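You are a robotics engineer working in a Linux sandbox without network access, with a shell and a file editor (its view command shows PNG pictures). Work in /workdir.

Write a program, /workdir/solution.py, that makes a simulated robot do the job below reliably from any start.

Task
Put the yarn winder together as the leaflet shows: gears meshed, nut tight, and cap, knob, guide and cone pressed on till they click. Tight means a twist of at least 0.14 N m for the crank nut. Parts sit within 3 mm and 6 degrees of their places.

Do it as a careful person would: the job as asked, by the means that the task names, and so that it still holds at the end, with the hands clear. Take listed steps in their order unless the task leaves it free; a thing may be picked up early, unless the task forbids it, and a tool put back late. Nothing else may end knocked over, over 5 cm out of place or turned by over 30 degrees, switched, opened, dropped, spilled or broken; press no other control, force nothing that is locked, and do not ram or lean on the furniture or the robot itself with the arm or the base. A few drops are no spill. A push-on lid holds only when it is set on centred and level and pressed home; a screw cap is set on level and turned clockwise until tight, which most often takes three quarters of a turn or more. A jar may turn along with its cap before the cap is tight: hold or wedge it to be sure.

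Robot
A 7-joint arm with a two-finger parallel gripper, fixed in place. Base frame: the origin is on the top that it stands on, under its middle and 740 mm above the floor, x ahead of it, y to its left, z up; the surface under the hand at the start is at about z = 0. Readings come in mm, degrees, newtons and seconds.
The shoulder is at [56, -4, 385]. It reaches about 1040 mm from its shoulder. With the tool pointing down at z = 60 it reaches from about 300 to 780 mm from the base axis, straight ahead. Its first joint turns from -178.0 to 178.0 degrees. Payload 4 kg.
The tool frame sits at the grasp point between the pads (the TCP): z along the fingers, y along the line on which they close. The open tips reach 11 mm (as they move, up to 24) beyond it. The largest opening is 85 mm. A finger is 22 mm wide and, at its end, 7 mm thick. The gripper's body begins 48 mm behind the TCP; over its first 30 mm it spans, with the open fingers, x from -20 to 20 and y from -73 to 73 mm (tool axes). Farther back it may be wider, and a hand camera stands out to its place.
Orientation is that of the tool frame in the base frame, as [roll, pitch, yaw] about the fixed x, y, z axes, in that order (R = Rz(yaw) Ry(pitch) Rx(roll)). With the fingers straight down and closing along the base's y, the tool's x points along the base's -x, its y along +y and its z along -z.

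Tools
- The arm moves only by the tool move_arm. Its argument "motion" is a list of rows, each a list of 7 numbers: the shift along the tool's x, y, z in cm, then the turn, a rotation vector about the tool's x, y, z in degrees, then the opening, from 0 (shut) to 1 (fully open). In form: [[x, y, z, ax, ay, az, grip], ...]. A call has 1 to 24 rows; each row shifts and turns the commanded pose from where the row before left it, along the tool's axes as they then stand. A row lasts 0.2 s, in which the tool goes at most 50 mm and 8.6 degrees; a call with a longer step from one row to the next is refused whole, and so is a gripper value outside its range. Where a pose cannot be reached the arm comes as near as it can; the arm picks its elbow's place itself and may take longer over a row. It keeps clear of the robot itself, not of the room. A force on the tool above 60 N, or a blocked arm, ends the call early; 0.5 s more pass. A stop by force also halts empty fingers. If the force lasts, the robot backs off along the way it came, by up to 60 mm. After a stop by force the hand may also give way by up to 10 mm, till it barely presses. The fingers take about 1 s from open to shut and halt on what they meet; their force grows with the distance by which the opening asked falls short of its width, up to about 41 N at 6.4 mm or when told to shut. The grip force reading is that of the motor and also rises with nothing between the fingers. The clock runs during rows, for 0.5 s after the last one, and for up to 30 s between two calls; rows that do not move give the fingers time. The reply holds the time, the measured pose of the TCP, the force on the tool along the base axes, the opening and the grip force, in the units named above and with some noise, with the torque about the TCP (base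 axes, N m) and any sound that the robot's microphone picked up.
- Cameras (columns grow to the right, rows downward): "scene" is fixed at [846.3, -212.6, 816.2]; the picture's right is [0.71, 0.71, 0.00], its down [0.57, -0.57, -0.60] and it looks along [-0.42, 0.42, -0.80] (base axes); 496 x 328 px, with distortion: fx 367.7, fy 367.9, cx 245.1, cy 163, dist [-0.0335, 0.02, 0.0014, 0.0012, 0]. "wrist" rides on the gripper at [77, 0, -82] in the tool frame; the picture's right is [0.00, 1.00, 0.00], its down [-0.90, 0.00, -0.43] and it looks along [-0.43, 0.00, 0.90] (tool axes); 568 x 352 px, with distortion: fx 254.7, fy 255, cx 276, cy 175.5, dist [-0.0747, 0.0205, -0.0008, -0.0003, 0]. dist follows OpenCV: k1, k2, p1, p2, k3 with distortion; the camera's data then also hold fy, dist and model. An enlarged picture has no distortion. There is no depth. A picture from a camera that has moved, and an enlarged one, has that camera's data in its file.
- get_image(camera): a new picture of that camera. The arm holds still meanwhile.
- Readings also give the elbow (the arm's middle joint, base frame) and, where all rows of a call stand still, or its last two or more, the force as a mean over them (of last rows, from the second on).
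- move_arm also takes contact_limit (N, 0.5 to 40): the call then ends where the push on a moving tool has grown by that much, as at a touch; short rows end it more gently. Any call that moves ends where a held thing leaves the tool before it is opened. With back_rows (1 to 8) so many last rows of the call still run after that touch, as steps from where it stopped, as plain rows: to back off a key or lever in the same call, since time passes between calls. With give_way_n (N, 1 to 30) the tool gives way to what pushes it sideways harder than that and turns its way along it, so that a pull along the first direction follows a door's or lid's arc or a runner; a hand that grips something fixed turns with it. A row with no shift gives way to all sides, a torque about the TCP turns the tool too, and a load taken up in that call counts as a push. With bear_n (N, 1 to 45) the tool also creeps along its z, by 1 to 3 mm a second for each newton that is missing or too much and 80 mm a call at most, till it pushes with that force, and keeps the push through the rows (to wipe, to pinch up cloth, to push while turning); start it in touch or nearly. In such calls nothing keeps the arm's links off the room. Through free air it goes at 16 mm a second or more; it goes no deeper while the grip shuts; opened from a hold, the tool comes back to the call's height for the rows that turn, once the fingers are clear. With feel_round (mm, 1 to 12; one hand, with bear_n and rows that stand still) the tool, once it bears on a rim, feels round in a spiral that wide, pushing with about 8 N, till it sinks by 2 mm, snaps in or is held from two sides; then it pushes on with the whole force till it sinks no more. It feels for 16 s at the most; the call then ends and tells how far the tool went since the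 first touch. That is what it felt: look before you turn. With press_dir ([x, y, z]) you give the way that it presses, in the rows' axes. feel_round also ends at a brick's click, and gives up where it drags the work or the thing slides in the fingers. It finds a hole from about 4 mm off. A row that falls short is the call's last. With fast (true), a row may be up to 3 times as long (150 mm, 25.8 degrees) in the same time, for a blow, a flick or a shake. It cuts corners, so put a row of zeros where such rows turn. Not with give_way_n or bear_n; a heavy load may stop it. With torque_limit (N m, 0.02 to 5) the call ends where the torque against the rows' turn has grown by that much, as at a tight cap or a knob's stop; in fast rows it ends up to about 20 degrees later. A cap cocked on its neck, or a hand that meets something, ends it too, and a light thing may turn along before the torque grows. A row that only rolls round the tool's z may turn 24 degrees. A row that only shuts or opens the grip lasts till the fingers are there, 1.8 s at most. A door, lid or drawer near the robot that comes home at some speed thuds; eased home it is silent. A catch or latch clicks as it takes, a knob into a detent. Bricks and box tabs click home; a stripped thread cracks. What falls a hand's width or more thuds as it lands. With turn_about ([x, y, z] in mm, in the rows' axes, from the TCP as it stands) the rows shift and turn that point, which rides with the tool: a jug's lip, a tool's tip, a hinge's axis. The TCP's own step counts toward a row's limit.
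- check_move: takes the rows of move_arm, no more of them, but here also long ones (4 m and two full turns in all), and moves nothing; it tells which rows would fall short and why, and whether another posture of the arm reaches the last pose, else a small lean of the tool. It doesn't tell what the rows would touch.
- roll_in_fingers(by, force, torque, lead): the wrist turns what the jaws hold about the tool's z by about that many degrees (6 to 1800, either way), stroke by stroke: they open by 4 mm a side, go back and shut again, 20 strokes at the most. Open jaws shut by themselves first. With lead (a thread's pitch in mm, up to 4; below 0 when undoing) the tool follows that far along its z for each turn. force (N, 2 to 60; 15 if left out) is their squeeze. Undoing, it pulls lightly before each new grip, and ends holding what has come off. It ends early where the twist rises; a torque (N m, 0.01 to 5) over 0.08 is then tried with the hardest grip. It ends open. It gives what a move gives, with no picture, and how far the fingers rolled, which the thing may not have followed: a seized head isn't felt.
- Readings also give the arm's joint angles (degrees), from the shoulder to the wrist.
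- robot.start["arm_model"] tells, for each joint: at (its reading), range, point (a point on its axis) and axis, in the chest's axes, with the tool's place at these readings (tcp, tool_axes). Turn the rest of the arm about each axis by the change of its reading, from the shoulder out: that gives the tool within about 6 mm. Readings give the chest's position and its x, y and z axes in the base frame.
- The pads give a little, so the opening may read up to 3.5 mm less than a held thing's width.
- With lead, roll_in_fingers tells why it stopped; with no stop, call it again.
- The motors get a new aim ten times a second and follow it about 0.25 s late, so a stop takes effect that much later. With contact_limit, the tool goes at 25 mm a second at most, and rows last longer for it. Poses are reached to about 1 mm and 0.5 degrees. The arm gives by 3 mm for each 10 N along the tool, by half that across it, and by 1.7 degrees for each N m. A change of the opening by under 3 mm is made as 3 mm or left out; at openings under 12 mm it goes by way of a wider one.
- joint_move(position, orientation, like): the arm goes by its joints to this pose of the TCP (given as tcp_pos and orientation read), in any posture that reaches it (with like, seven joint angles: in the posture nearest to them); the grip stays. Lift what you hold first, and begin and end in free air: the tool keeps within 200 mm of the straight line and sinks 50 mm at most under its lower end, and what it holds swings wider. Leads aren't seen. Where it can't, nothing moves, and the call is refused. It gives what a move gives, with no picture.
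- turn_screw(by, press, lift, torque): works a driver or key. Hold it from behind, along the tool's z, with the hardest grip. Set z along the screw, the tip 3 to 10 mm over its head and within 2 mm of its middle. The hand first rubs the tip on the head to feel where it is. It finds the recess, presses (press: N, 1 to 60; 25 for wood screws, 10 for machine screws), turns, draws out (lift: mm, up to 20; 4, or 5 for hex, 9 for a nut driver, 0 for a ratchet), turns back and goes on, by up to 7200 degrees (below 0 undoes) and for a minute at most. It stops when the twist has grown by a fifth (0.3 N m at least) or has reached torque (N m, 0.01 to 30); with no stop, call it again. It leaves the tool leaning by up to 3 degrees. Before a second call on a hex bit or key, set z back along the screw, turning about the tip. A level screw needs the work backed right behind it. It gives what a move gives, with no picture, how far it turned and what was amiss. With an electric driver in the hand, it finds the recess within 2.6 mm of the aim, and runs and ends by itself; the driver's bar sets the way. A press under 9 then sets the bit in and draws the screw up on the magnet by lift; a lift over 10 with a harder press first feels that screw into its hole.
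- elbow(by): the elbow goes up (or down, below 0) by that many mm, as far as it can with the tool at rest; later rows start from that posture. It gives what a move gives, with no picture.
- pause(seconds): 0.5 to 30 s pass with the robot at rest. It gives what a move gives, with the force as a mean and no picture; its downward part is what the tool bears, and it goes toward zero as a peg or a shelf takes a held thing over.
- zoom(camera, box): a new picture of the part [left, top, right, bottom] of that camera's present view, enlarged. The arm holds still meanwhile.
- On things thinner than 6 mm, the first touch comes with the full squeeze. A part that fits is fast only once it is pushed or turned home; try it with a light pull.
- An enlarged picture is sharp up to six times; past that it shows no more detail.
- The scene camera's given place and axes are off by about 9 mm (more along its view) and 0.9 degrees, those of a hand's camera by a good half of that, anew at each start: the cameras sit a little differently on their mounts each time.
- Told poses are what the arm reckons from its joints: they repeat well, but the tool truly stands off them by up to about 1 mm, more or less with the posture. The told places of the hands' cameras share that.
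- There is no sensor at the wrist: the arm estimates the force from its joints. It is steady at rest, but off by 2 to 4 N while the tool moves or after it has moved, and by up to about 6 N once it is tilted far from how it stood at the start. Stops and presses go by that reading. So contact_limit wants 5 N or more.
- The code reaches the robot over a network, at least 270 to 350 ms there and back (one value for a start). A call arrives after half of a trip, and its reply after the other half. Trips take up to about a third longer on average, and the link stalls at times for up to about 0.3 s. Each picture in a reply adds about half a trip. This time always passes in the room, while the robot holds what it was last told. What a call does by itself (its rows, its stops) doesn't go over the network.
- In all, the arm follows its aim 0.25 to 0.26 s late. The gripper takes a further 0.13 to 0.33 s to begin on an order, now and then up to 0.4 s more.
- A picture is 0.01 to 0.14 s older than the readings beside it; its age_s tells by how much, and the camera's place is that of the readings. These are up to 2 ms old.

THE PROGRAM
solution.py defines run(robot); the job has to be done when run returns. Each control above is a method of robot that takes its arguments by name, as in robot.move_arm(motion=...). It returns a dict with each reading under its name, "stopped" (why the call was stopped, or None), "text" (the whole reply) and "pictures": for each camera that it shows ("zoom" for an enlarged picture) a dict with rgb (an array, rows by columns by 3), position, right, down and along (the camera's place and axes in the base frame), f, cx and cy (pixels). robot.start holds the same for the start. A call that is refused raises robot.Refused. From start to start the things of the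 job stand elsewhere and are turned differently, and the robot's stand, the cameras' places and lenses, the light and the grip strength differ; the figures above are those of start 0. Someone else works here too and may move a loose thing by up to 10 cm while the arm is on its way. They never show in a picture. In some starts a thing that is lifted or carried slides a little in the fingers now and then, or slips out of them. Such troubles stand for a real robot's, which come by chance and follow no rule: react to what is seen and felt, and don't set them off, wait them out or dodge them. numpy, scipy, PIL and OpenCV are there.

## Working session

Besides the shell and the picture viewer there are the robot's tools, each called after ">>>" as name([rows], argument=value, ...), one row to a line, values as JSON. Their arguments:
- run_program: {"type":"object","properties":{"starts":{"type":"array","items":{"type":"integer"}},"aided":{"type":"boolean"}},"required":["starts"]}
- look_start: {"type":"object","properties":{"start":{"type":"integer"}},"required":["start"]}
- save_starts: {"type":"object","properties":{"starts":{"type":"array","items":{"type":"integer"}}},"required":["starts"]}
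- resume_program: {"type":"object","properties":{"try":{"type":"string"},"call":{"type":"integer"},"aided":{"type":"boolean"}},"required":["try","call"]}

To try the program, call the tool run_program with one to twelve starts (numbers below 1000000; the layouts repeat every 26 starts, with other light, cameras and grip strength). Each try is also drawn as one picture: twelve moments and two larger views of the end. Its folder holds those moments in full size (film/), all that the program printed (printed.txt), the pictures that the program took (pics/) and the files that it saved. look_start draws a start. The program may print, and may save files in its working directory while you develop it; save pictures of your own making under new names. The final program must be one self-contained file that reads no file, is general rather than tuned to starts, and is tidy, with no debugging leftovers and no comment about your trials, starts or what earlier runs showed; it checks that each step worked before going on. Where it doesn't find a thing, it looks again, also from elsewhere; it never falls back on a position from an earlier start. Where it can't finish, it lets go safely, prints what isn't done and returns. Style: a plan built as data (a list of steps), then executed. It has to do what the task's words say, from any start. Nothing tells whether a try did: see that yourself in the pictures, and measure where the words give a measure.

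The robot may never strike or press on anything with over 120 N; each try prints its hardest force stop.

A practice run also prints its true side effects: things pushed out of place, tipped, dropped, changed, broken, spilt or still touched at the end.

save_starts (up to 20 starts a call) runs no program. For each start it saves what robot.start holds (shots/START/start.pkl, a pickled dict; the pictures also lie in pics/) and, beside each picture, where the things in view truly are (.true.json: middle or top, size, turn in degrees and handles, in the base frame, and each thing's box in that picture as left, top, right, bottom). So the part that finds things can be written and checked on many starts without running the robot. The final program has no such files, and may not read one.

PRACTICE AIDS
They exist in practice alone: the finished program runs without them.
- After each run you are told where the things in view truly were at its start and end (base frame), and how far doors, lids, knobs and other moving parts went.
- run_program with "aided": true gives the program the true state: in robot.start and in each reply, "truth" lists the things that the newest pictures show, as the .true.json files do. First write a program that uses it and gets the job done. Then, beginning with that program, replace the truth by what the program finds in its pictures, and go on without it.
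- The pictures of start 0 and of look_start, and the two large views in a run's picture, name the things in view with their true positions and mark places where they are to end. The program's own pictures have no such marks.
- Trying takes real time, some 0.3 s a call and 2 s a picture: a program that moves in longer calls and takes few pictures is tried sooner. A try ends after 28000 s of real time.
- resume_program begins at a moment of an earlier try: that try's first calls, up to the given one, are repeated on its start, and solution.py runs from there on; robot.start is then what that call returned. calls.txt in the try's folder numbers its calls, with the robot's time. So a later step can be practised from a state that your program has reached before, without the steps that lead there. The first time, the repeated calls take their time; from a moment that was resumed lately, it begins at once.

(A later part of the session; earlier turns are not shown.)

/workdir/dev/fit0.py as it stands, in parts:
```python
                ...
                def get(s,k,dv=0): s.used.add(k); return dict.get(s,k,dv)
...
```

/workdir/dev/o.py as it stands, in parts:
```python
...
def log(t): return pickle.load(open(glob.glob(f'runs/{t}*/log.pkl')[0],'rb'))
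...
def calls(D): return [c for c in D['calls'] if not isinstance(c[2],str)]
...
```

```bash
cd /workdir && cat src/50_plan.py; cat dev/ed.py dev/o.py
```

```text
# ------------------------------------------------------------------------------------- planning

STANDOFF = 55.0
PLAY = 9.0
SLANTS = (0, 18, 36, 45, 54, 63, 72, 90, 108, 126, 144)
WIDE_BERTH = (16, 14)
SIGHT = turn(0, -15, 0) @ UP
LOOK_AXES = np.array([pointing(yaw, tilt) @ turn(0, 0, roll) @ DOWN for tilt in (0, 15, 30, 45, 60)
                      for yaw in range(0, 360, 30 if tilt else 360) for roll in range(0, 360, 20)])


@functools.cache
def hand_clouds(gap):
    """Points on the fingertips, and points on the rest of the hand, in the tool's frame."""
    solids = fingers(gap) + WRIST
    clouds = [np.vstack([solid.surface(step) for solid in some]) for some, step in ((solids[:4], 4), (solids[4:], 10))]
    return [cloud[np.min([solid.distance(cloud) for solid in solids], 0) > -1] for cloud in clouds]


@dataclass
class Holds:
    """Ways to hold a part at one width: the tool's poses in the part's frame, and their costs."""
    width: float
    poses: np.ndarray
    costs: np.ndarray


@functools.cache
def side_holds(part, most_slant):
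    """The holds across the part's round stretch, with the hand slanting from its axis by no more than this."""
    grip, found = part.grip, []
    tip = fingertip(grip.width)
    axis = np.outer(np.arange(grip.low, grip.high, 0.5), UP)
    for slant, depth, rise in itertools.product(SLANTS, (-3, 0, 2, 4, 8, 13), (0, 4, 10, 26, 46)):
        axes = turn(0, slant, 0) @ DOWN
        height = grip.low + rise - depth * axes[2, 2] + 11 * abs(axes[2, 0])
        pose = frame(UP * height, axes) @ frame(UP * (depth - tip))
        across, _, along = carry(inverse(pose), axis).T
        held = (np.abs(across) < 10) & (along < tip - 1) & (along > tip - 36)
        if held.sum() >= 12 and slant <= most_slant and (slant or not depth):
            cost = 0.3 * rise + max(0, 20 - held.sum() / 2) + 3 * max(0, 0.25 * grip.width - (tip - along[held]).mean())
            for flip, price in ((180, 0), (0, 25)) if slant else ((0, 0),):
                found += [(spun(grip.axis, angle) @ spun(pose, flip), cost + price) for angle in range(0, 360, 15)]
    return Holds(grip.width, *map(np.array, zip(*found)))


@functools.cache
def end_holds(part):
    """The holds with a pad on each end of the part."""
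    span = part.grip.ends
    found = [(frame(UP * span / 2, turn(0, 0, angle) @ turn(side, 0, 0)) @ frame((aside, 0, 5 - fingertip(span))), abs(aside))
             for angle in range(0, 360, 10) for side in (-90, 90) for aside in (-7, -4, 0, 4, 7)]
    return Holds(span, *map(np.array, zip(*found)))


def strain(poses):
    """How awkward it is for the arm to work at each pose; infinite where it cannot."""
    costs = np.full(len(poses), np.inf)
    tilts = np.degrees(np.arccos(np.clip(-poses[:, 2, 2], -1, 1)))
    poses, tilts = poses[tilts < 80], tilts[(chosen := tilts < 80)]
    if chosen.any():
        raised = poses + frame(UP * 60) - frame()
        spare = np.min([leeway(joints_for(some)) for some in (poses, poses @ frame(-UP * STANDOFF), raised)], 0)
        costs[chosen] = np.where(spare < 0, np.inf, np.maximum(15 - spare, 0) + (tilts / 16) ** 2 + 30 * np.abs(poses[:, 2, 1]))
    return costs


def effort(poses, joints):
    """The cost of the time that the arm takes from these joint angles to each pose."""
    return 0.05 * np.abs(joints_for(poses) - joints).max(1)


def crowding(poses, opening, room):
    """How close the open hand comes to other things at each pose; infinite where it may touch."""
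    tips, body = hand_clouds(opening)
    costs = np.zeros(len(poses))
    for cloud, aside, above, price in ((tips, 2, 1.3, np.inf), (body, 8, 5, np.inf), (body - UP * STANDOFF, 8, 5, np.inf),
                                       (tips, 4, 1.3, 25), (tips, 8, 1.3, 8), (body, 16, 12, 10)):
        left = np.isfinite(costs)
        costs[left] += np.where(room.clears(poses[left], cloud, aside, above), 0, price)
    return costs


def fouling(part, holds, opening):
    """Infinite for each hold in which the open hand would meet the part itself."""
    costs = np.zeros(len(holds))
    for cloud, margin in zip(hand_clouds(opening), (1.2, 6)):
        points = cloud[cloud[:, 2] > -170] @ holds[:, :3, :3].transpose(0, 2, 1) + holds[:, None, :3, 3]
        for solid in part.shape.solids:
            costs[solid.distance(points).min(1) < margin] = np.inf
    return costs


def cheapest(costs, further, count=1):
    """The `count` least of the finite sums of `costs` and `further(indices)`, as indices and sums.

    `further` is slow and never below zero, so it is reckoned only as far as it can matter.
    """
    order = np.argsort(costs)[:np.isfinite(costs).sum()]
    sums = np.full(len(costs), np.inf)
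    for start in range(0, len(order), 100):
        batch = order[start:start + 100]
        if (sums <= costs[batch[0]]).sum() >= count:
            break
        sums[batch] = costs[batch] + further(batch)
    best = np.argsort(sums)[:min(count, np.isfinite(sums).sum())]
    return best, sums[best]


@dataclass
class Transfer:
    """A hold on a part, at some width, and the pose to bring the part to."""
    part: Thing
    width: float
    hold: np.ndarray
    target: np.ndarray
    cost: float


def picks(part, pose, holds, room, joints, count):
    """The best of the holds for taking the part where it is."""
    poses, opening = pose @ holds.poses, holds.width + PLAY

    def further(some):
        costs = crowding(poses[some], opening, room)
        costs[np.isfinite(costs)] += fouling(part, holds.poses[some[np.isfinite(costs)]], opening)
        return costs

    best, costs = cheapest(holds.costs + strain(poses) + effort(poses, joints), further, count)
    return Holds(holds.width, holds.poses[best], costs)


def transfer(part, pose, holds, targets, wishes, room):
    """The best pair of a hold and a target for the part at `pose`, or None."""
    if not len(holds.poses):
        return None
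    poses = (targets @ holds.poses[:, None]).reshape(-1, 4, 4)
    starts = np.repeat(joints_for(pose @ holds.poses), len(targets), 0)
    best, costs = cheapest((holds.costs[:, None] + wishes).ravel() + strain(poses),
                           lambda some: effort(poses[some], starts[some]) + crowding(poses[some], holds.width + PLAY, room))
    if not len(best):
        return None
    hold, target = divmod(best[0], len(targets))
    return Transfer(part, holds.width, holds.poses[hold], targets[target], costs[0])


def parking(part, near, room):
    """Poses in which the part can be left on free table and taken up again easily, and their costs."""
    spots = grid(16, SHOULDER[:2] - (300, 700), (1000, 1400)).reshape(-1, 3)
    spare = room.space(spots) - part.shape.radius
    costs = (0.03 * np.linalg.norm(spots - near, axis=1) + 0.4 * np.maximum(80 - spare, 0)
             + 0.3 * np.maximum(np.abs(np.linalg.norm(spots - SHOULDER * (1, 1, 0), axis=1) - 490) - 80, 0))
    costs[spare < 25] = np.inf
    targets, wishes = [], []
    for _ in range(2):
        spot, cost = spots[costs.argmin()], costs.min()
        costs[np.linalg.norm(spots - spot, axis=1) < 120] = np.inf
        for tilt in (rest.tilts[0] for rest in part.rests if not rest.floor and rest is not UPSIDE_DOWN):
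            for away, roll in itertools.product(range(-150, 181, 30) if tilt else (0,), range(0, 360, 15)):
                axes = pointing(heading(SHOULDER - spot) + away, tilt) @ turn(0, 0, roll) @ part.grip.axis[:3, :3].T
                targets.append(shifted(part.laid(axes), spot))
                wishes.append(cost + 0.8 * angle_between(axes[:, 2], UP) + (0.3 * abs(abs(away) - 75) if tilt else 0))
    return np.array(targets), np.array(wishes)


def viewpoint(point, distance, wish, camera, joints, room, blockers):
    """The best pose from which to look at the point; `wish` prices the ways back to the camera and the joints."""
    axes = np.tile(LOOK_AXES, (3, 1, 1))
    stretch = np.repeat([1.0, 1.25, 1.6], len(LOOK_AXES))
    eyes = point - axes @ SIGHT * distance * stretch[:, None]
    poses = np.tile(frame(), (len(axes), 1, 1))
    poses[:, :3, :3], poses[:, :3, 3] = axes, eyes - axes @ camera.place[:3, 3]
    costs = strain(poses) + effort(poses, joints) + 40 * (stretch - 1) + wish(-axes @ SIGHT, joints_for(poses))
    cloud = np.vstack(hand_clouds(45))

    def further(some):
        hidden = np.any([solid.hides(eyes[some], point + UP * 4) for solid in blockers], 0)
        return 60 * hidden + np.where(room.clears(poses[some], cloud, 24, 24), 0, np.inf)

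    best, _ = cheapest(costs, further)
    if not len(best):
        raise Setback('there is no place to look from')
    return poses[best[0]]


def sweep(start, end, step=1.5):
    """Joint angles from `start` to `end`, at most `step` apart."""
    return np.linspace(start, end, 2 + int(np.abs(end - start).max() / step))


def route(start, joints, goal, cloud, room):
    """The lowest clear way: poses to pass before going by the joints, and poses to pass after that."""
    ends = []
    for pose in (start, goal):
        raised = np.array([shifted(pose, UP * rise) for rise in range(0, 330, 10)])
        ends.append(raised[room.clears(raised, cloud, *WIDE_BERTH).argmax()])
    for pull, rise in itertools.product((0, 0.5, 1), (0, 20, 45, 80, 130, 200, 280)):
        level = min(end[2, 3] for end in ends) + rise
        highs = [shifted(end, UP * max(0, level - end[2, 3])) for end in ends]
        outs = [(high[:3, 3] - SHOULDER) * (1, 1, 0) for high in highs]
        inner = [shifted(high, pull * (unit(out) * 360 - out)) for high, out in zip(highs, outs)]
        legs = np.array([pose for high, near in zip(highs, inner) for pose in [high] + line(high, near, 20)])
        first, last = joints_for(inner)
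        stays = length(inner[0][:3, 3] - start[:3, 3]) < 1
        way = np.vstack([legs, poses_at(sweep(joints if stays else first, last))])
        if leeway(joints_for(legs)).min() > -4 and room.clears(way, cloud, *WIDE_BERTH).all():
            return [] if stays else [highs[0], inner[0]], [inner[1], highs[1], goal]
    raise Setback('there is no clear way for the hand')
M={'H':'src/00_head.py','S':'src/10_shapes.py','A':'src/20_arm.py','V':'src/30_vision.py','W':'src/40_world.py','P':'src/50_plan.py','N':'src/60_hand.py','J':'src/70_job.py','D':'dev/wrap.py'}
def sub(fn,old,new,cnt=1):
    fn=M.get(fn,fn)
    s=open(fn).read(); assert old in s,(fn,old); assert cnt!=1 or s.count(old)==1,('ambiguous',fn,old); open(fn,'w').write(s.replace(old,new) if cnt!=1 else s.replace(old,new,1))
def between(fn,a,b,new):
    fn=M.get(fn,fn)
    s=open(fn).read(); assert s.count(a)==1,(a,s.count(a)); i=s.index(a); j=s.index(b,i+1) if b else len(s); open(fn,'w').write(s[:i]+new+s[j:])
# offline access to a run's log
import sys,pickle,glob,time; sys.path.insert(0,'dev')
exec(''.join(open(f).read() for f in sorted(glob.glob('src/*.py'))))
from fit0 import grid as mont
np.set_printoptions(precision=2,suppress=True,linewidth=200)
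BY={t.name:t for t in (*LOOSE,BASE,LEAFLET)}
class FR:
    class Refused(Exception): pass
def log(t): return pickle.load(open(glob.glob(f'runs/{t}*/log.pkl')[0],'rb'))
def job_at(D,title,nth=0):
    r=FR(); r.start=D['start']; J=Job(r); C=[c for c in D['ckpt'] if title in c['title']][nth]; w=J.world
    if C['readings']: J.arm.note(C['readings'])
    J.camera.error,J.camera.grey=C['error'],C['grey']; w.poses={BY[n]:p for n,p in C['poses'].items()}; w.unknown=C['unknown'].astype(np.float32)
    for k in ('doubted','fallen','fixed'): setattr(w,k,{BY[n] for n in C[k]})
    return J
def calls(D): return [c for c in D['calls'] if not isinstance(c[2],str)]
def view(D,J,n):
    C=calls(D); n0=D['ckpt'][0]['call']; gap=[c[2]['finger_gap'] for c in C[:n-n0] if 'finger_gap' in c[2]]
    p=C[n-1-n0][2]['pictures']['zoom']; v=View(p,J.camera,gap[-1] if gap else 0); v.rgb=p['rgb']; return v
def overlay(v,items,sc=1):
    im=cv2.resize(v.rgb,None,fx=sc,fy=sc,interpolation=cv2.INTER_CUBIC)[:,:,::-1].copy()
    for th,pose in items:
        if pose is None: continue
        P,_,O=th.shape.edges(carry(inverse(pose),v.eye[:3,3])) if th.shape.forms else (th.shape.solids[0].surface(20),0,np.ones((999,3)))
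        for u,o in zip(v.project(carry(pose,P)),O): cv2.circle(im,tuple(np.round(((u+.5)*sc-.5)*8).astype(int).clip(-99999,99999).tolist()),9,(0,255,0) if o.any() else (255,0,255),-1,cv2.LINE_AA,3)
    return im
def hmap(room):
    h=room.heights; return cv2.applyColorMap(np.uint8(np.clip(np.where(h<0,0,np.sqrt(np.maximum(h,0))*8+30),0,255)),cv2.COLORMAP_TURBO)[50:790,160:960][::-1,::-1].copy()
def fits(D,lo=0,hi=1e9,name='',cols=5,out='out/a.png',size=300):
    J=job_at(D,'',-1); ims=[]
    for n,nm,pose,score,err in D['fits']:
        if lo<=n<=hi and name in nm:
            J.camera.error=err; im=overlay(view(D,J,n),[(BY[nm],pose)]); im=cv2.resize(im[:,im.shape[1]//2-im.shape[0]//2:][:,:im.shape[0]],(size,size),interpolation=cv2.INTER_AREA)
            cv2.putText(im,f'{n} {nm.split()[-1]} {score:.2f}',(4,size-8),0,.55,(0,255,255),2); ims.append(im)
    mont(ims,cols,out); print(len(ims))
```

```bash
cd /workdir && ls runs | tail -5; sed -n '/put on the nut/,$p' runs/018*/printed.txt | cut -c1-260 | head -90
```

```text
014_start77
015_start1
016_start1
017_start1
018_start1
[ 217.1 #125] ===== put on the nut cpu 24
[ 217.1 #125] inspect crank nut
[ 217.1 #125] look for crank nut [911.7 195.4   7.5] 230.0
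[ 220.8 #126]     joint 0  [864.4 167.7 137.2] tilt 30 F [-2.2  0.3  1. ] g 30.4 [   8   68    2   47  -21   38 -145] 
[ 222.2 #127]     move_ 3  [864.3 167.7 137.1] tilt 30 F [-1.1  0.4  0.9] g 0.0  
[ 222.2 #128] recognise crank nut [911.7 195.4   7.5] s=0.60 sup=32 at [911.5 195.7   7.7] tilt 0.7 err [ 0.5  0.7 -0.3] ttilt 0
[ 222.2 #129] TAKE crank nut cost 36 width 26 tilts 37 36 to [593.7 245.   48.7] hold [-6.2 -1.7 28.3]
[ 232.7 #130]     joint 0  [873.5 185.2  72.4] tilt 36 F [-0.9 -1.1  1.5] g 0.0 [12 72 -1 55 -6 17  8] 
[ 234.2 #131]     move_ 3  [873.4 185.2  72.2] tilt 37 F [-1.2 -0.3 -0.2] g 34.7  
[ 234.2 #132] measure crank nut s=0.73 sup=40 at [911.9 196.2   7.8] tilt 1.2 err [ 0.9  1.2 -0.2] ttilt 0 moved [0.44, 0.45, 0.15] [ 0.2 -0.5 -0. ]
[ 235.9 #133]     move_ 2  [882.  187.8  60.3] tilt 37 F [0.1 1.  1.9] g 34.7  
[ 238.5 #134]     move_ 9 {'contact_limit': 9} [905.2 194.1  28.9] tilt 37 F [-0.3 -0.7  1.7] g 34.7  
[ 239.7 #135]     move_ 2  [905.6 194.2  28.6] tilt 37 F [-1.4 -0.9  0.5] g 34.7  
[ 241.3 #136]     move_ 1  [905.5 194.2  28.5] tilt 37 F [-1.2 -1.   0.8] g 25.7  
[ 242.8 #137]     move_ 3  [905.4 194.2  52.7] tilt 37 F [ 0.3  1.1 -0.1] g 25.7  
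[ 245.1 #138]     move_ 7  [904.9 194.2 182.3] tilt 37 F [ 0.3 -0.8 -0.5] g 25.7  
[ 248.0 #139]     joint 0  [778.7 338.8 208.3] tilt 45 F [-2.7  1.8  1.5] g 25.7 [ 23  54   0  77 -44   6  30] 
[ 248.0 #139] REFUSED joint_move was refused: it found no way there; nothing moved
[ 251.7 #140]     move_ 13  [587.  244.8 182.5] tilt 36 F [1.4 1.2 0.3] g 25.7  
[ 253.5 #141]     move_ 5  [587.5 244.7  99.9] tilt 35 F [1.  0.6 1.9] g 25.7  
[ 253.5 #142] measure crank nut s=0.73 sup=38 at [593.3 245.3  78.9] tilt 0.1 err [ 1.3  0.3 -0.1] ttilt 1 moved [-0.45, -0.5, -0.12] [-0.   0.1 -0. ]
[ 255.2 #143]     move_ 2  [588.  245.   88.8] tilt 35 F [-0.8 -0.4  1.4] g 25.7  
[ 256.5 #144]     move_ 2  [588.1 243.6  88.7] tilt 36 F [-2.3  2.3  1. ] g 25.7  
[ 257.7 #145]     move_ 2  [587.8 245.3  88.6] tilt 35 F [ 1.8 -0.3  1.1] g 25.7  
[ 259.7 #146]     move_ 6 {'contact_limit': 8} [588.5 244.5  77.4] tilt 36 F [-0.5  0.2  5.3] g 25.7  
[ 259.7 #146] threaded 0.2 off [0.6 0.2]
[ 259.7 #146] let go at [594.3 245.2  48.9] in base [68.4  0.2 48.9]
[ 261.2 #147]     move_ 3  [588.5 244.6  77.4] tilt 36 F [ 3.2 -0.3  3.4] g 25.7  
[ 262.6 #148]     move_ 1  [587.3 244.3  76.4] tilt 36 F [0.  0.6 1. ] g 35.3  
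[ 264.8 #149]     move_ 7  [554.7 243.3 120.8] tilt 36 F [-0.3 -0.6  0.8] g 35.3  
[ 264.8 #150] SEEN crank nut 2.578216923656697
[ 264.8 #150] ===== tighten the nut cpu 26
[ 268.3 #151]     joint 0  [564.  331.9 104.9] tilt 20 F [-2.  -1.1  1.5] g 35.3 [ 34  50   4  95 -26  17  40] 
[ 271.1 #152]     joint 0  [594.9 243.7 133.8] tilt 0 F [ 0.  -0.8  0.1] g 35.3 [24 53 -1 74  1 52 65] 
[ 272.5 #153]     move_ 3  [594.5 244.9 133.8] tilt 0 F [-0.2 -1.8  0.7] g 35.3  
[ 272.5 #154] measure crank nut s=0.60 sup=32 at [593.5 245.5  56.4] tilt 0.3 err [0.5 0.5 0.4] ttilt 0 moved [-0.86, 0.23, 0.02] [-0.4 -0.2  0. ]
[ 274.4 #155]     move_ 2  [593.  246.1 118.6] tilt 0 F [ 0.4 -1.3  0. ] g 35.3  
[ 276.9 #156]     move_ 8 {'contact_limit': 9} [593.8 246.3  78.7] tilt 0 F [-1.2 -0.7  0.8] g 35.3  
[ 278.1 #157]     move_ 2  [593.3 245.1  79. ] tilt 1 F [-1.4 -0.9  2.4] g 35.3  
[ 279.3 #158]     move_ 2  [593.1 246.1  78.7] tilt 0 F [-0.1 -2.   1.9] g 35.3  
[ 331.0 #159]     roll_ 0 {'by': 720, 'force': 30, 'torque': 0.2, 'lead': 1.0} [593.8 244.6  78. ] tilt 0 F [0.4 0.1 0.1] g 38.4  ['fingers rolled: 720.0', 'strokes: 5']
[ 335.0 #160]     move_ 24  [592.7 246.6  77. ] tilt 0 F [-1.8 -1.8 -0.4] g 38.4  ['out of reach, approached as far as the arm can: row 14 (row 14: joint 7 at its end (1 is at the shoulder); sho']
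[ 336.1 #161]     move_ 11  [592.3 246.5  78.4] tilt 0 F [-0.7 -1.5  0.4] g 38.4  ['out of reach, approached as far as the arm can: row 1 (row 1: joint 7 at its end (1 is at the shoulder); short']
[ 354.8 #162]     roll_ 0 {'by': 720, 'force': 30, 'torque': 0.2, 'lead': 1.0} [569.  238.9  67.9] tilt 0 F [-1.2  0.   1.8] g 0.0  ['fingers rolled: 0.0', 'strokes: 0', 'stopped: the grip shut on nothing']
[ 358.6 #163]     move_ 15  [595.5 221.8  68. ] tilt 2 F [ -3.3 -28.4   5.2] g 0.0  
[ 360.3 #164]     move_ 2  [594.4 221.7  68.8] tilt 4 F [ 0.4 -1.7  1.6] g 0.0  ['stops so far: 1', 'stopped in row 2: the arm was blocked; the commanded pose is now the measured one']
[ 381.2 #165]     roll_ 0 {'by': 720, 'force': 30, 'torque': 0.2, 'lead': 1.0} [591.1 220.   65.1] tilt 3 F [-0.2 -0.5  0.2] g 0.0  ['stops so far: 1', 'fingers rolled: 157.0', 'strokes: 2', 'stopped: the grip shut on nothing']
[ 386.5 #166]     move_ 22  [601.  222.3  64.8] tilt 2 F [  8.3 -25.6  -0.2] g 0.0  ['stops so far: 1']
[ 388.3 #167]     move_ 2  [580.8 224.   65.1] tilt 4 F [-4.2 -2.4  3. ] g 0.0  ['stops so far: 2', 'stopped in row 2: the arm was blocked (hand on something outside); the commanded pose is now the measured one']
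[ 390.6 #168]     roll_ 0 {'by': 720, 'force': 30, 'torque': 0.2, 'lead': 1.0} [580.5 223.7  65.5] tilt 3 F [-1.5 -0.1 -0.5] g 0.0  ['stops so far: 2', 'fingers rolled: 0.0', 'strokes: 0', 'stopped: the jaws are shut, and hold nothing']
[ 391.8 #169]     move_ 2  [598.6 222.1  65.4] tilt 2 F [ -0.3 -28.8   2.4] g 0.0  ['stops so far: 2']
[ 393.5 #170]     move_ 2  [598.9 221.8  65.9] tilt 3 F [-0.1 -1.3  0.9] g 0.0  ['stops so far: 3', 'stopped in row 2: the arm was blocked; the commanded pose is now the measured one']
[ 395.8 #171]     roll_ 0 {'by': 720, 'force': 30, 'torque': 0.2, 'lead': 1.0} [598.9 221.7  65.9] tilt 3 F [0.3 0.  0.4] g 0.0  ['stops so far: 3', 'fingers rolled: 0.0', 'strokes: 0', 'stopped: the jaws are shut, and hold nothing']
[ 397.0 #172]     move_ 2  [598.6 222.2  65.7] tilt 2 F [  4.3 -28.8   3.1] g 0.0  ['stops so far: 3']
[ 398.8 #173]     move_ 2  [598.4 221.7  66.1] tilt 3 F [ 1.8 -2.2  2.4] g 0.0  ['stops so far: 4', 'stopped in row 2: the arm was blocked; the commanded pose is now the measured one']
[ 401.0 #174]     roll_ 0 {'by': 720, 'force': 30, 'torque': 0.2, 'lead': 1.0} [598.4 221.7  66.1] tilt 3 F [ 2.  -1.4  1.8] g 0.0  ['stops so far: 4', 'fingers rolled: 0.0', 'strokes: 0', 'stopped: the jaws are shut, and hold nothing']
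[ 402.3 #175]     move_ 2  [598.6 222.2  65.9] tilt 2 F [  3.5 -29.5   5. ] g 0.0  ['stops so far: 4']
[ 404.0 #176]     move_ 2  [599.  221.9  66.8] tilt 4 F [ 0.4 -2.8  0.6] g 0.0  ['stops so far: 5', 'stopped in row 2: the arm was blocked; the commanded pose is now the measured one']
[ 406.2 #177]     move_ 7  [598.2 225.3 121.4] tilt 3 F [ 0.4 -1.1  2.5] g 0.0  ['stops so far: 5']
[ 406.2 #178] SEEN crank nut 4.522930039516723
tighten the nut: the nut is not tight
[ 409.9 #179]     joint 0  [592.8 246.9 134. ] tilt 0 F [-1.3 -1.   2.8] g 0.0 [24 54 -1 74  2 53 64] ['stops so far: 5']
[ 411.3 #180]     move_ 3  [593.2 245.7 133.4] tilt 0 F [-0.5 -2.5  1.7] g 34.7  ['stops so far: 5']
[ 411.3 #181] measure crank nut s=0.60 sup=32 at [593.3 246.4  56.4] tilt 0.1 err [0.3 1.4 2.4] ttilt 0 moved [-0.2, 0.91, -0.04] [ 0.3  0.1 -0. ]
[ 413.1 #182]     move_ 2  [593.6 247.1 119.1] tilt 0 F [0.8 0.4 0.9] g 34.7  ['stops so far: 5']
[ 415.7 #183]     move_ 9 {'contact_limit': 9} [593.1 245.7  78.6] tilt 0 F [ 1.4 -2.2  3. ] g 34.7  ['stops so far: 5']
[ 417.0 #184]     move_ 2  [592.8 246.9  79. ] tilt 0 F [ 1.7 -1.6  1.1] g 34.7  ['stops so far: 5']
[ 418.3 #185]     move_ 2  [592.7 245.8  78.6] tilt 0 F [ 0.4 -1.1  0.6] g 34.7  ['stops so far: 5']
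[ 470.3 #186]     roll_ 0 {'by': 720, 'force': 30, 'torque': 0.2, 'lead': 1.0} [593.4 244.5  77.9] tilt 1 F [0.6 0.3 0.9] g 38.4  ['stops so far: 5', 'fingers rolled: 720.0', 'strokes: 5']
[ 474.5 #187]     move_ 24  [592.8 245.9  77.4] tilt 0 F [0.3 0.1 1.2] g 38.4  ['out of reach, approached as far as the arm can: row 14 (row 14: joint 7 at its end (1 is at the shoulder); sho', 'stops so far: 5']
[ 475.5 #188]     move_ 11  [592.8 245.4  77.3] tilt 0 F [ 0.5 -1.6  0.1] g 38.4  ['out of reach, approached as far as the arm can: row 1 (row 1: joint 7 at its end (1 is at the shoulder); short', 'stops so far: 5']
[ 494.2 #189]     roll_ 0 {'by': 720, 'force': 30, 'torque': 0.2, 'lead': 1.0} [570.5 249.7  69. ] tilt 1 F [-1.  -1.9  0.5] g 0.0  ['stops so far: 5', 'fingers rolled: 0.0', 'strokes: 0', 'stopped: the grip shut on nothing']
[ 498.1 #190]     move_ 15  [593.6 221.8  68.2] tilt 2 F [ -5.8 -27.7   3.1] g 0.0  ['stops so far: 5']
[ 499.8 #191]     move_ 2  [593.6 221.4  68.9] tilt 3 F [ 0.5 -0.6  0.9] g 0.0  ['stops so far: 6', 'stopped in row 2: the arm was blocked; the commanded pose is now the measured one']
[ 519.5 #192]     roll_ 0 {'by': 720, 'force': 30, 'torque': 0.2, 'lead': 1.0} [589.8 219.9  65.9] tilt 4 F [ 1.4 -0.3  1. ] g 0.0  ['stops so far: 6', 'fingers rolled: 157.0', 'strokes: 2', 'stopped: the grip shut on nothing']
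[ 524.7 #193]     move_ 22  [601.5 222.8  65.3] tilt 2 F [ 10.  -25.4  -1.8] g 0.0  ['stops so far: 6']
[ 526.5 #194]     move_ 2  [580.6 224.3  65.9] tilt 3 F [-3.6 -3.2  3. ] g 0.0  ['stops so far: 7', 'stopped in row 2: the arm was blocked (hand on something outside); the commanded pose is now the measured one']
[ 528.8 #195]     roll_ 0 {'by': 720, 'force': 30, 'torque': 0.2, 'lead': 1.0} [580.4 224.   65.9] tilt 3 F [-0.2 -2.3  1. ] g 0.0  ['stops so far: 7', 'fingers rolled: 0.0', 'strokes: 0', 'stopped: the jaws are shut, and hold nothing']
[ 530.0 #196]     move_ 2  [597.4 221.8  65.4] tilt 2 F [  1.7 -29.5   1.2] g 0.0  ['stops so far: 7']
[ 531.7 #197]     move_ 2  [599.2 221.5  65.9] tilt 3 F [-0.2 -4.2  0.8] g 0.0  ['stops so far: 8', 'stopped in row 2: the arm was blocked; the commanded pose is now the measured one']
[ 534.1 #198]     roll_ 0 {'by': 720, 'force': 30, 'torque': 0.2, 'lead': 1.0} [599.2 221.4  65.8] tilt 3 F [-0.4 -2.6  0.1] g 0.0  ['stops so far: 8', 'fingers rolled: 0.0', 'strokes: 0', 'stopped: the jaws are shut, and hold nothing']
[ 535.3 #199]     move_ 2  [598.7 221.8  65.6] tilt 2 F [  6.2 -28.5   2.9] g 0.0  ['stops so far: 8']
[ 537.0 #200]     move_ 2  [590.3 221.4  66.4] tilt 3 F [-0.3 -4.1  2. ] g 0.0  ['stops so far: 9', 'stopped in row 2: the arm was blocked; the commanded pose is now the measured one']
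[ 539.3 #201]     roll_ 0 {'by': 720, 'force': 30, 'torque': 0.2, 'lead': 1.0} [590.3 221.3  66.3] tilt 3 F [ 0.9 -2.5  1. ] g 0.0  ['stops so far: 9', 'fingers rolled: 0.0', 'strokes: 0', 'stopped: the jaws are shut, and hold nothing']
[ 540.5 #202]     move_ 2  [592.  221.5  65.6] tilt 2 F [ -5.6 -30.9   7.5] g 0.0  ['stops so far: 9']
[ 542.2 #203]     move_ 2  [607.3 224.8  66.5] tilt 3 F [ 3.  -3.4 -0.6] g 0.0  ['stops so far: 10', 'stopped in row 2: the arm was blocked (hand on something outside); the commanded pose is now the measured one']
[ 544.5 #204]     move_ 7  [604.9 228.2 121.4] tilt 3 F [-0.4 -2.3  0.7] g 0.0  ['stops so far: 10']
[ 544.5 #205] SEEN crank nut 2.791651498353353
tighten the nut: the nut is not tight
[ 547.9 #206]     joint 0  [593.8 245.9 134. ] tilt 0 F [-0.5 -0.7  0.9] g 0.0 [24 54 -1 74  1 52 65] ['stops so far: 10']
```

```bash
cd /workdir && cat > /tmp/q.py <<'E'
exec(open('dev/o.py').read())
D=log('018'); C=calls(D)
for i,c in enumerate(C):
    if c[0]!='zoom' and (c[2].get('stopped') or 'bear_n' in c[1]) and i<160:
        print(i+1,c[0],{k:v for k,v in c[1].items() if k!='motion'},c[2]['stopped']); print('   ',[l for l in c[2]['text'].split('\n') if not l.startswith(('time_s','joint','elbow','chest'))])
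print(C[158][2]['text']); print(C[158][2].keys())
E
OMP_NUM_THREADS=1 python3 /tmp/q.py; sed -n '/put on the small gear/,/put on the nut/p' runs/018*/printed.txt | cut -c1-230
```

```text
92 move_arm {'contact_limit': 8} stopped in row 15: the force on the tool changed by as much as was asked; the commanded pose now lies on the row's line, as far along as the tool got
    ['tcp_pos: [526.6, 244.5, 63.9]', 'orientation: [180.0, 0.3, -0.4]', 'force: [1.8, 0.0, 2.5]', 'torque: [-0.04, -0.03, -0.03]', 'finger_gap: 20.1', 'grip_force: 36.6', "stopped in row 15: the force on the tool changed by as much as was asked; the commanded pose now lies on the row's line, as far along as the tool got"]
93 move_arm {'bear_n': 6} None
    ['tcp_pos: [526.4, 244.5, 57.5]', 'orientation: [179.9, -0.1, -8.4]', 'force: [4.9, 0.5, 2.9]', 'mean force: [3.76, -0.3, 1.87]', 'torque: [-0.36, 0.2, 0.01]', 'finger_gap: 20.1', 'grip_force: 37.2']
119 move_arm {'contact_limit': 8} stopped in row 17: the force on the tool changed by as much as was asked; the commanded pose now lies on the row's line, as far along as the tool got
    ['tcp_pos: [593.7, 243.3, 63.1]', 'orientation: [-179.8, 0.0, -90.3]', 'force: [-1.3, -0.4, 0.2]', 'torque: [-0.17, 0.07, 0.04]', 'finger_gap: 21.1', 'grip_force: 37.0', "stopped in row 17: the force on the tool changed by as much as was asked; the commanded pose now lies on the row's line, as far along as the tool got"]
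120 move_arm {'bear_n': 6} None
    ['tcp_pos: [593.6, 243.4, 53.8]', 'orientation: [-179.8, 0.1, -98.0]', 'force: [-3.1, -1.3, 7.7]', 'mean force: [-1.32, -1.23, 3.16]', 'torque: [-0.17, 0.36, 0.07]', 'finger_gap: 21.1', 'grip_force: 37.3']
time_s: 331.0
tcp_pos: [593.8, 244.6, 78.0]
orientation: [179.6, 0.3, -90.0]
force: [0.4, 0.1, 0.1]
mean force: [0.59, 0.0, -0.07]
torque: [-0.18, 0.38, 0.01]
finger_gap: 38.4
grip_force: 0.0
joint angles: [37.9, 60.7, 26.9, 75.4, -31.0, 51.3, -93.3]
elbow: [354.0, 222.0, 587.9]
chest position: [-0.1, 0.1, 384.7]
chest axes: [[1.0, 0.0, 0.0], [0.0, 1.0, 0.0], [0.0, 0.0, 1.0]]
fingers rolled: 720.0
strokes: 5
dict_keys(['stopped', 'text', 'time_s', 'tcp_pos', 'orientation', 'force', 'mean force', 'torque', 'finger_gap', 'grip_force', 'joint angles', 'elbow', 'chest position', 'chest axes', 'fingers rolled', 'strokes', 'truth', 'pictures'])
[  79.9 #47] ===== put on the small gear cpu 18
[  79.9 #47] inspect small gear
[  79.9 #47] look for small gear [408.  135.7  27.1] 230.0
[  86.2 #48]     joint 0  [607.3 160.5 148.6] tilt 19 F [ 1.9 -0.5  1.1] g 0.0 [ 28  52   2  79  23  52 -55] 
[  89.3 #49]     joint 0  [427.4 136.1 166.8] tilt 15 F [ 0.7 -2.   1.5] g 0.0 [ 17  40   0 101  -5  54 -13] 
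[  90.7 #50]     move_ 3  [427.6 135.3 166.6] tilt 15 F [ 1.1 -0.8  1.4] g 0.0  
[  90.7 #51] recognise small gear [408.  135.7  27.1] s=0.60 sup=60 at [408.2 135.5  27. ] tilt 0.0 err [0.2 0.5 0. ] ttilt 0
[  90.7 #52] TAKE small gear cost 3 width 19 tilts 0 0 to [480.5 245.1  18. ] hold [ 0.   0.  42.2]
[  95.7 #53]     joint 0  [407.4 135.7  96.8] tilt 0 F [-0.8  0.9  1. ] g 0.0 [ 20  40  -1 121   2  18  -8] 
[  97.1 #54]     move_ 3  [409.1 135.   98. ] tilt 0 F [-1.2 -0.7  0.9] g 27.9  
[  97.1 #55] measure small gear s=0.63 sup=63 at [408.4 135.9  26.9] tilt 0.2 err [ 0.4  0.9 -0.1] ttilt 0 moved [0.27, 0.39, -0.09] [0.  0.2 0. ]
[  98.9 #56]     move_ 2  [408.2 136.2  82.1] tilt 0 F [-0.2  0.2  0.8] g 27.9  
[ 101.3 #57]     move_ 8 {'contact_limit': 9} [408.4 136.   41.9] tilt 0 F [0.6 0.2 2.1] g 27.9  
[ 102.7 #58]     move_ 1  [408.2 136.   42. ] tilt 0 F [0.6 0.3 2.5] g 18.3  
[ 104.2 #59]     move_ 3  [408.  135.9  66.2] tilt 0 F [-0.6  0.6  1.3] g 18.3  
[ 105.9 #60]     move_ 4  [408.5 136.3 110.8] tilt 0 F [-0.8  1.2  0.5] g 18.3  
[ 107.9 #61]     joint 0  [479.7 245.9 111.3] tilt 0 F [-1.   0.2  3.1] g 18.3 [ 30  46   0  99   0  35 -15] 
[ 109.3 #62]     move_ 3  [480.2 245.  107.6] tilt 1 F [1.2 0.1 1.7] g 18.3  
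[ 109.3 #63] measure small gear s=0.51 sup=31 at [479.8 245.5  92.4] tilt 0.2 err [-0.2  0.5 -0.6] ttilt 0 moved [-0.63, -0.75, 0.14] [-0.3 -0.3 -0. ]
[ 111.1 #64]     move_ 2  [481.  244.2  96.7] tilt 1 F [-0.3 -0.2  1. ] g 18.3  
[ 112.3 #65]     move_ 2  [480.6 245.4  95.6] tilt 1 F [-0.5 -0.8  1. ] g 18.3  
[ 113.5 #66]     move_ 2  [481.8 244.3  96.6] tilt 1 F [-0.3 -0.8  1.4] g 18.3  
[ 117.5 #67]     move_ 16 {'contact_limit': 8} [480.7 244.7  60. ] tilt 1 F [-1.9 -2.   6. ] g 18.3  
[ 117.5 #67] threaded -0.2 off [-0.3 -0. ]
[ 117.5 #67] let go at [480.2 245.1  17.8] in base [-45.7  -0.   17.8]
[ 118.9 #68]     move_ 3  [480.7 244.6  60. ] tilt 1 F [-2.  -0.6  4.5] g 18.3  
[ 120.6 #69]     move_ 1  [480.3 244.3  59.7] tilt 1 F [ 0.  -0.9  0.5] g 27.6  
[ 122.8 #70]     move_ 7  [479.5 243.6 115. ] tilt 1 F [-0.5  0.1  0. ] g 27.6  
[ 122.8 #71] SEEN small gear 0.06406497012100587
[ 122.8 #71] ===== mesh the idler gear cpu 20
[ 122.8 #71] inspect idler gear
[ 122.8 #71] look for idler gear [320.8 216.7  12. ] 230.0
[ 125.6 #72]     joint 0  [340.  217.1 151.8] tilt 15 F [ 0.3 -0.8  1.8] g 27.6 [ 30  37   0 111 -11  44 -22] 
[ 127.0 #73]     move_ 3  [340.6 216.5 151.4] tilt 15 F [-0.6 -0.8  0.6] g 0.0  
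[ 127.0 #74] recognise idler gear [320.8 216.7  12. ] s=0.55 sup=52 at [320.8 216.8  12.1] tilt 0.4 err [0.8 0.8 0.1] ttilt 0
[ 127.0 #75] TAKE idler gear cost 14 width 19 tilts 0 0 to [525.9 245.1  18. ] hold [ 0.   0.  36.7]
[ 131.7 #76]     joint 0  [319.5 217.2  91.9] tilt 0 F [-1.1 -0.1  2.6] g 0.0 [ 40  40   1 128  -4  12 -36] 
[ 133.1 #77]     move_ 3  [320.3 217.7  92. ] tilt 1 F [-0.1 -1.2  1.5] g 27.9  
[ 133.1 #78] measure idler gear s=0.60 sup=60 at [320.7 217.2  12.2] tilt 0.4 err [0.7 1.2 0.2] ttilt 0 moved [-0.07, 0.35, 0.05] [-0.  -0.1 -0. ]
[ 134.9 #79]     move_ 2  [319.7 216.3  76.9] tilt 0 F [-1.   0.1  2.4] g 27.9  
[ 137.5 #80]     move_ 9 {'contact_limit': 9} [321.3 217.6  36.9] tilt 1 F [-0.1 -0.1  0.4] g 27.9  
[ 138.8 #81]     move_ 2  [320.1 217.4  37.1] tilt 1 F [-1.4  1.1  0.8] g 27.9  
[ 140.0 #82]     move_ 2  [321.3 217.2  37.1] tilt 1 F [-0.1 -0.6  1.2] g 27.9  
[ 141.8 #83]     move_ 1  [321.  217.2  37.1] tilt 1 F [1.2 0.6 1.6] g 20.1  
[ 143.3 #84]     move_ 3  [320.9 217.3  61.1] tilt 1 F [2.2 0.1 1.5] g 20.1  
[ 145.2 #85]     move_ 5  [321.1 217.  141.1] tilt 1 F [-0.1 -0.9  1.6] g 20.1  
[ 148.0 #86]     joint 0  [525.6 246.8 140.7] tilt 0 F [-1.4 -1.3  1.8] g 20.1 [ 28  46   0  89   0  44 -28] 
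[ 149.6 #87]     move_ 4  [525.4 244.9 105.2] tilt 1 F [ 0.  -2.3  1.3] g 20.1  
[ 149.6 #88] measure idler gear s=0.63 sup=52 at [525.7 245.5  81. ] tilt 0.4 err [0.7 0.5 0. ] ttilt 1 moved [0.86, -0.67, -0.75] [-0.1  0.5  0. ]
[ 151.4 #89]     move_ 2  [526.6 244.4  93.2] tilt 0 F [-0.1 -1.6  1.7] g 20.1  
[ 152.6 #90]     move_ 2  [525.7 244.   93.3] tilt 1 F [ 0.9 -0.3  0.9] g 20.1  
[ 153.8 #91]     move_ 2  [525.2 244.9  92.2] tilt 1 F [ 1.1 -1.5  1.1] g 20.1  
[ 157.6 #92]     move_ 16 {'contact_limit': 8} [526.6 244.5  63.9] tilt 0 F [1.8 0.  2.5] g 20.1  ['stopped in row 15: the force on the tool changed by as much as was asked; the commanded pose now lies on the r']
[ 157.6 #92] threaded 9.7 off [0.9 0.2]
[ 159.9 #93]     move_ 7 {'bear_n': 6} [526.4 244.5  57.5] tilt 0 F [4.9 0.5 2.9] g 20.1  
[ 161.1 #94]     move_ 2 {'contact_limit': 8} [526.4 244.7  55.1] tilt 0 F [ 1.3 -1.1  7.6] g 20.1  
[ 161.1 #94] let go at [527.  245.4  18.9] in base [ 1.1  0.3 18.9]
[ 162.7 #95]     move_ 4  [526.4 244.7  55.1] tilt 0 F [ 2.6 -0.4  3.6] g 20.1  
[ 164.6 #96]     move_ 1  [526.1 244.7  54.8] tilt 0 F [ 0.2 -0.5  0.9] g 28.8  
[ 166.7 #97]     move_ 6  [525.4 244.6 109. ] tilt 0 F [-1.1  0.   1.6] g 28.8  
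[ 166.7 #98] SEEN idler gear -0.4739537278626287
[ 166.7 #98] ===== mesh the crank gear cpu 22
[ 166.7 #98] inspect crank gear
[ 166.7 #98] look for crank gear [504.6 344.6  13. ] 230.0
[ 170.0 #99]     joint 0  [521.3 335.6 152.2] tilt 15 F [-0.2 -0.8  1.1] g 28.8 [ 29  55   1  68 -15  65 -52] 
[ 171.4 #100]     move_ 3  [521.8 334.3 153.4] tilt 15 F [0.6 0.7 2.7] g 0.0  
[ 171.4 #101] recognise crank gear [504.6 344.6  13. ] s=0.56 sup=55 at [504.6 344.3  12.8] tilt 0.0 err [ 0.6  0.3 -0.2] ttilt 0
[ 171.4 #102] TAKE crank gear cost 20 width 21.6 tilts 0 0 to [593.7 245.   18. ] hold [ 0.   0.  36.6]
[ 177.9 #103]     joint 0  [504.8 343.8  91.7] tilt 0 F [-0.5 -0.7  0.6] g 0.0 [37 55 -1 81  0 44 18] 
[ 179.3 #104]     move_ 3  [504.6 344.7  91.6] tilt 0 F [ 0.4 -1.6  0. ] g 30.7  
[ 179.3 #105] measure crank gear s=0.60 sup=61 at [504.2 344.6  12.7] tilt 0.3 err [ 0.2  0.6 -0.3] ttilt 0 moved [-0.36, 0.21, -0.14] [ 0.3 -0.2 -0. ]
[ 181.0 #106]     move_ 2  [504.1 344.9  75.7] tilt 0 F [-0.1 -0.8  0.7] g 30.7  
[ 183.5 #107]     move_ 8 {'contact_limit': 9} [503.8 344.   36.6] tilt 0 F [-0.3 -1.2  0.9] g 30.7  
[ 184.7 #108]     move_ 2  [503.7 344.   36.9] tilt 0 F [-0.3 -1.3  0.7] g 30.7  
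[ 185.9 #109]     move_ 2  [504.5 345.3  36. ] tilt 0 F [-0.6 -1.1 -0.7] g 30.7  
[ 187.6 #110]     move_ 1  [504.3 345.2  36. ] tilt 0 F [0.6 0.  1. ] g 21.1  
[ 189.0 #111]     move_ 3  [504.4 344.9  60.3] tilt 0 F [1.  0.1 0.7] g 21.1  
[ 190.8 #112]     move_ 4  [504.1 344.7 105. ] tilt 0 F [ 0.8 -1.6  0.7] g 21.1  
[ 198.4 #113]     joint 0  [594.7 243.3 108.4] tilt 0 F [ 1.  -0.6  0.5] g 21.1 [  25   56    2   75   -2   49 -113] 
[ 199.8 #114]     move_ 3  [594.  244.1 107.6] tilt 1 F [-0.9  0.3 -0.6] g 21.1  
[ 199.8 #115] measure crank gear s=0.51 sup=41 at [594.4 245.7  85.2] tilt 0.5 err [ 0.4 -0.3  0.2] ttilt 1 moved [-0.79, -0.77, -0.85] [-0.  -0.2 -0. ]
[ 201.5 #116]     move_ 2  [592.9 243.8  95.7] tilt 0 F [0.3 0.  0.1] g 21.1  
[ 202.8 #117]     move_ 2  [592.8 243.8  95.4] tilt 0 F [ 2.3 -2.4  0.1] g 21.1  
[ 203.9 #118]     move_ 2  [593.2 243.7  95.5] tilt 0 F [ 0.3 -0.2  0.7] g 21.1  
[ 208.1 #119]     move_ 18 {'contact_limit': 8} [593.7 243.3  63.1] tilt 0 F [-1.3 -0.4  0.2] g 21.1  ['stopped in row 17: the force on the tool changed by as much as was asked; the commanded pose now lies on the r']
[ 208.1 #119] threaded 9.7 off [ 0.4 -0.4]
[ 210.4 #120]     move_ 7 {'bear_n': 6} [593.6 243.4  53.8] tilt 0 F [-3.1 -1.3  7.7] g 21.1  
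[ 211.4 #121]     move_ 1 {'contact_limit': 8} [593.5 243.5  53.7] tilt 0 F [-3.8 -1.7 11.4] g 21.1  
[ 211.4 #121] let go at [594.2 244.8  18.3] in base [68.3 -0.2 18.3]
[ 213.0 #122]     move_ 4  [593.5 243.5  53.7] tilt 0 F [-1.6 -0.7  5.9] g 21.1  
[ 214.9 #123]     move_ 1  [593.5 243.5  53.7] tilt 0 F [0.6 0.2 2.2] g 30.4  
[ 217.1 #124]     move_ 7  [592.8 243.2 107.1] tilt 0 F [0.2 0.4 0.6] g 30.4  
[ 217.1 #125] SEEN crank gear -0.10561950928303787
[ 217.1 #125] ===== put on the nut cpu 24
```

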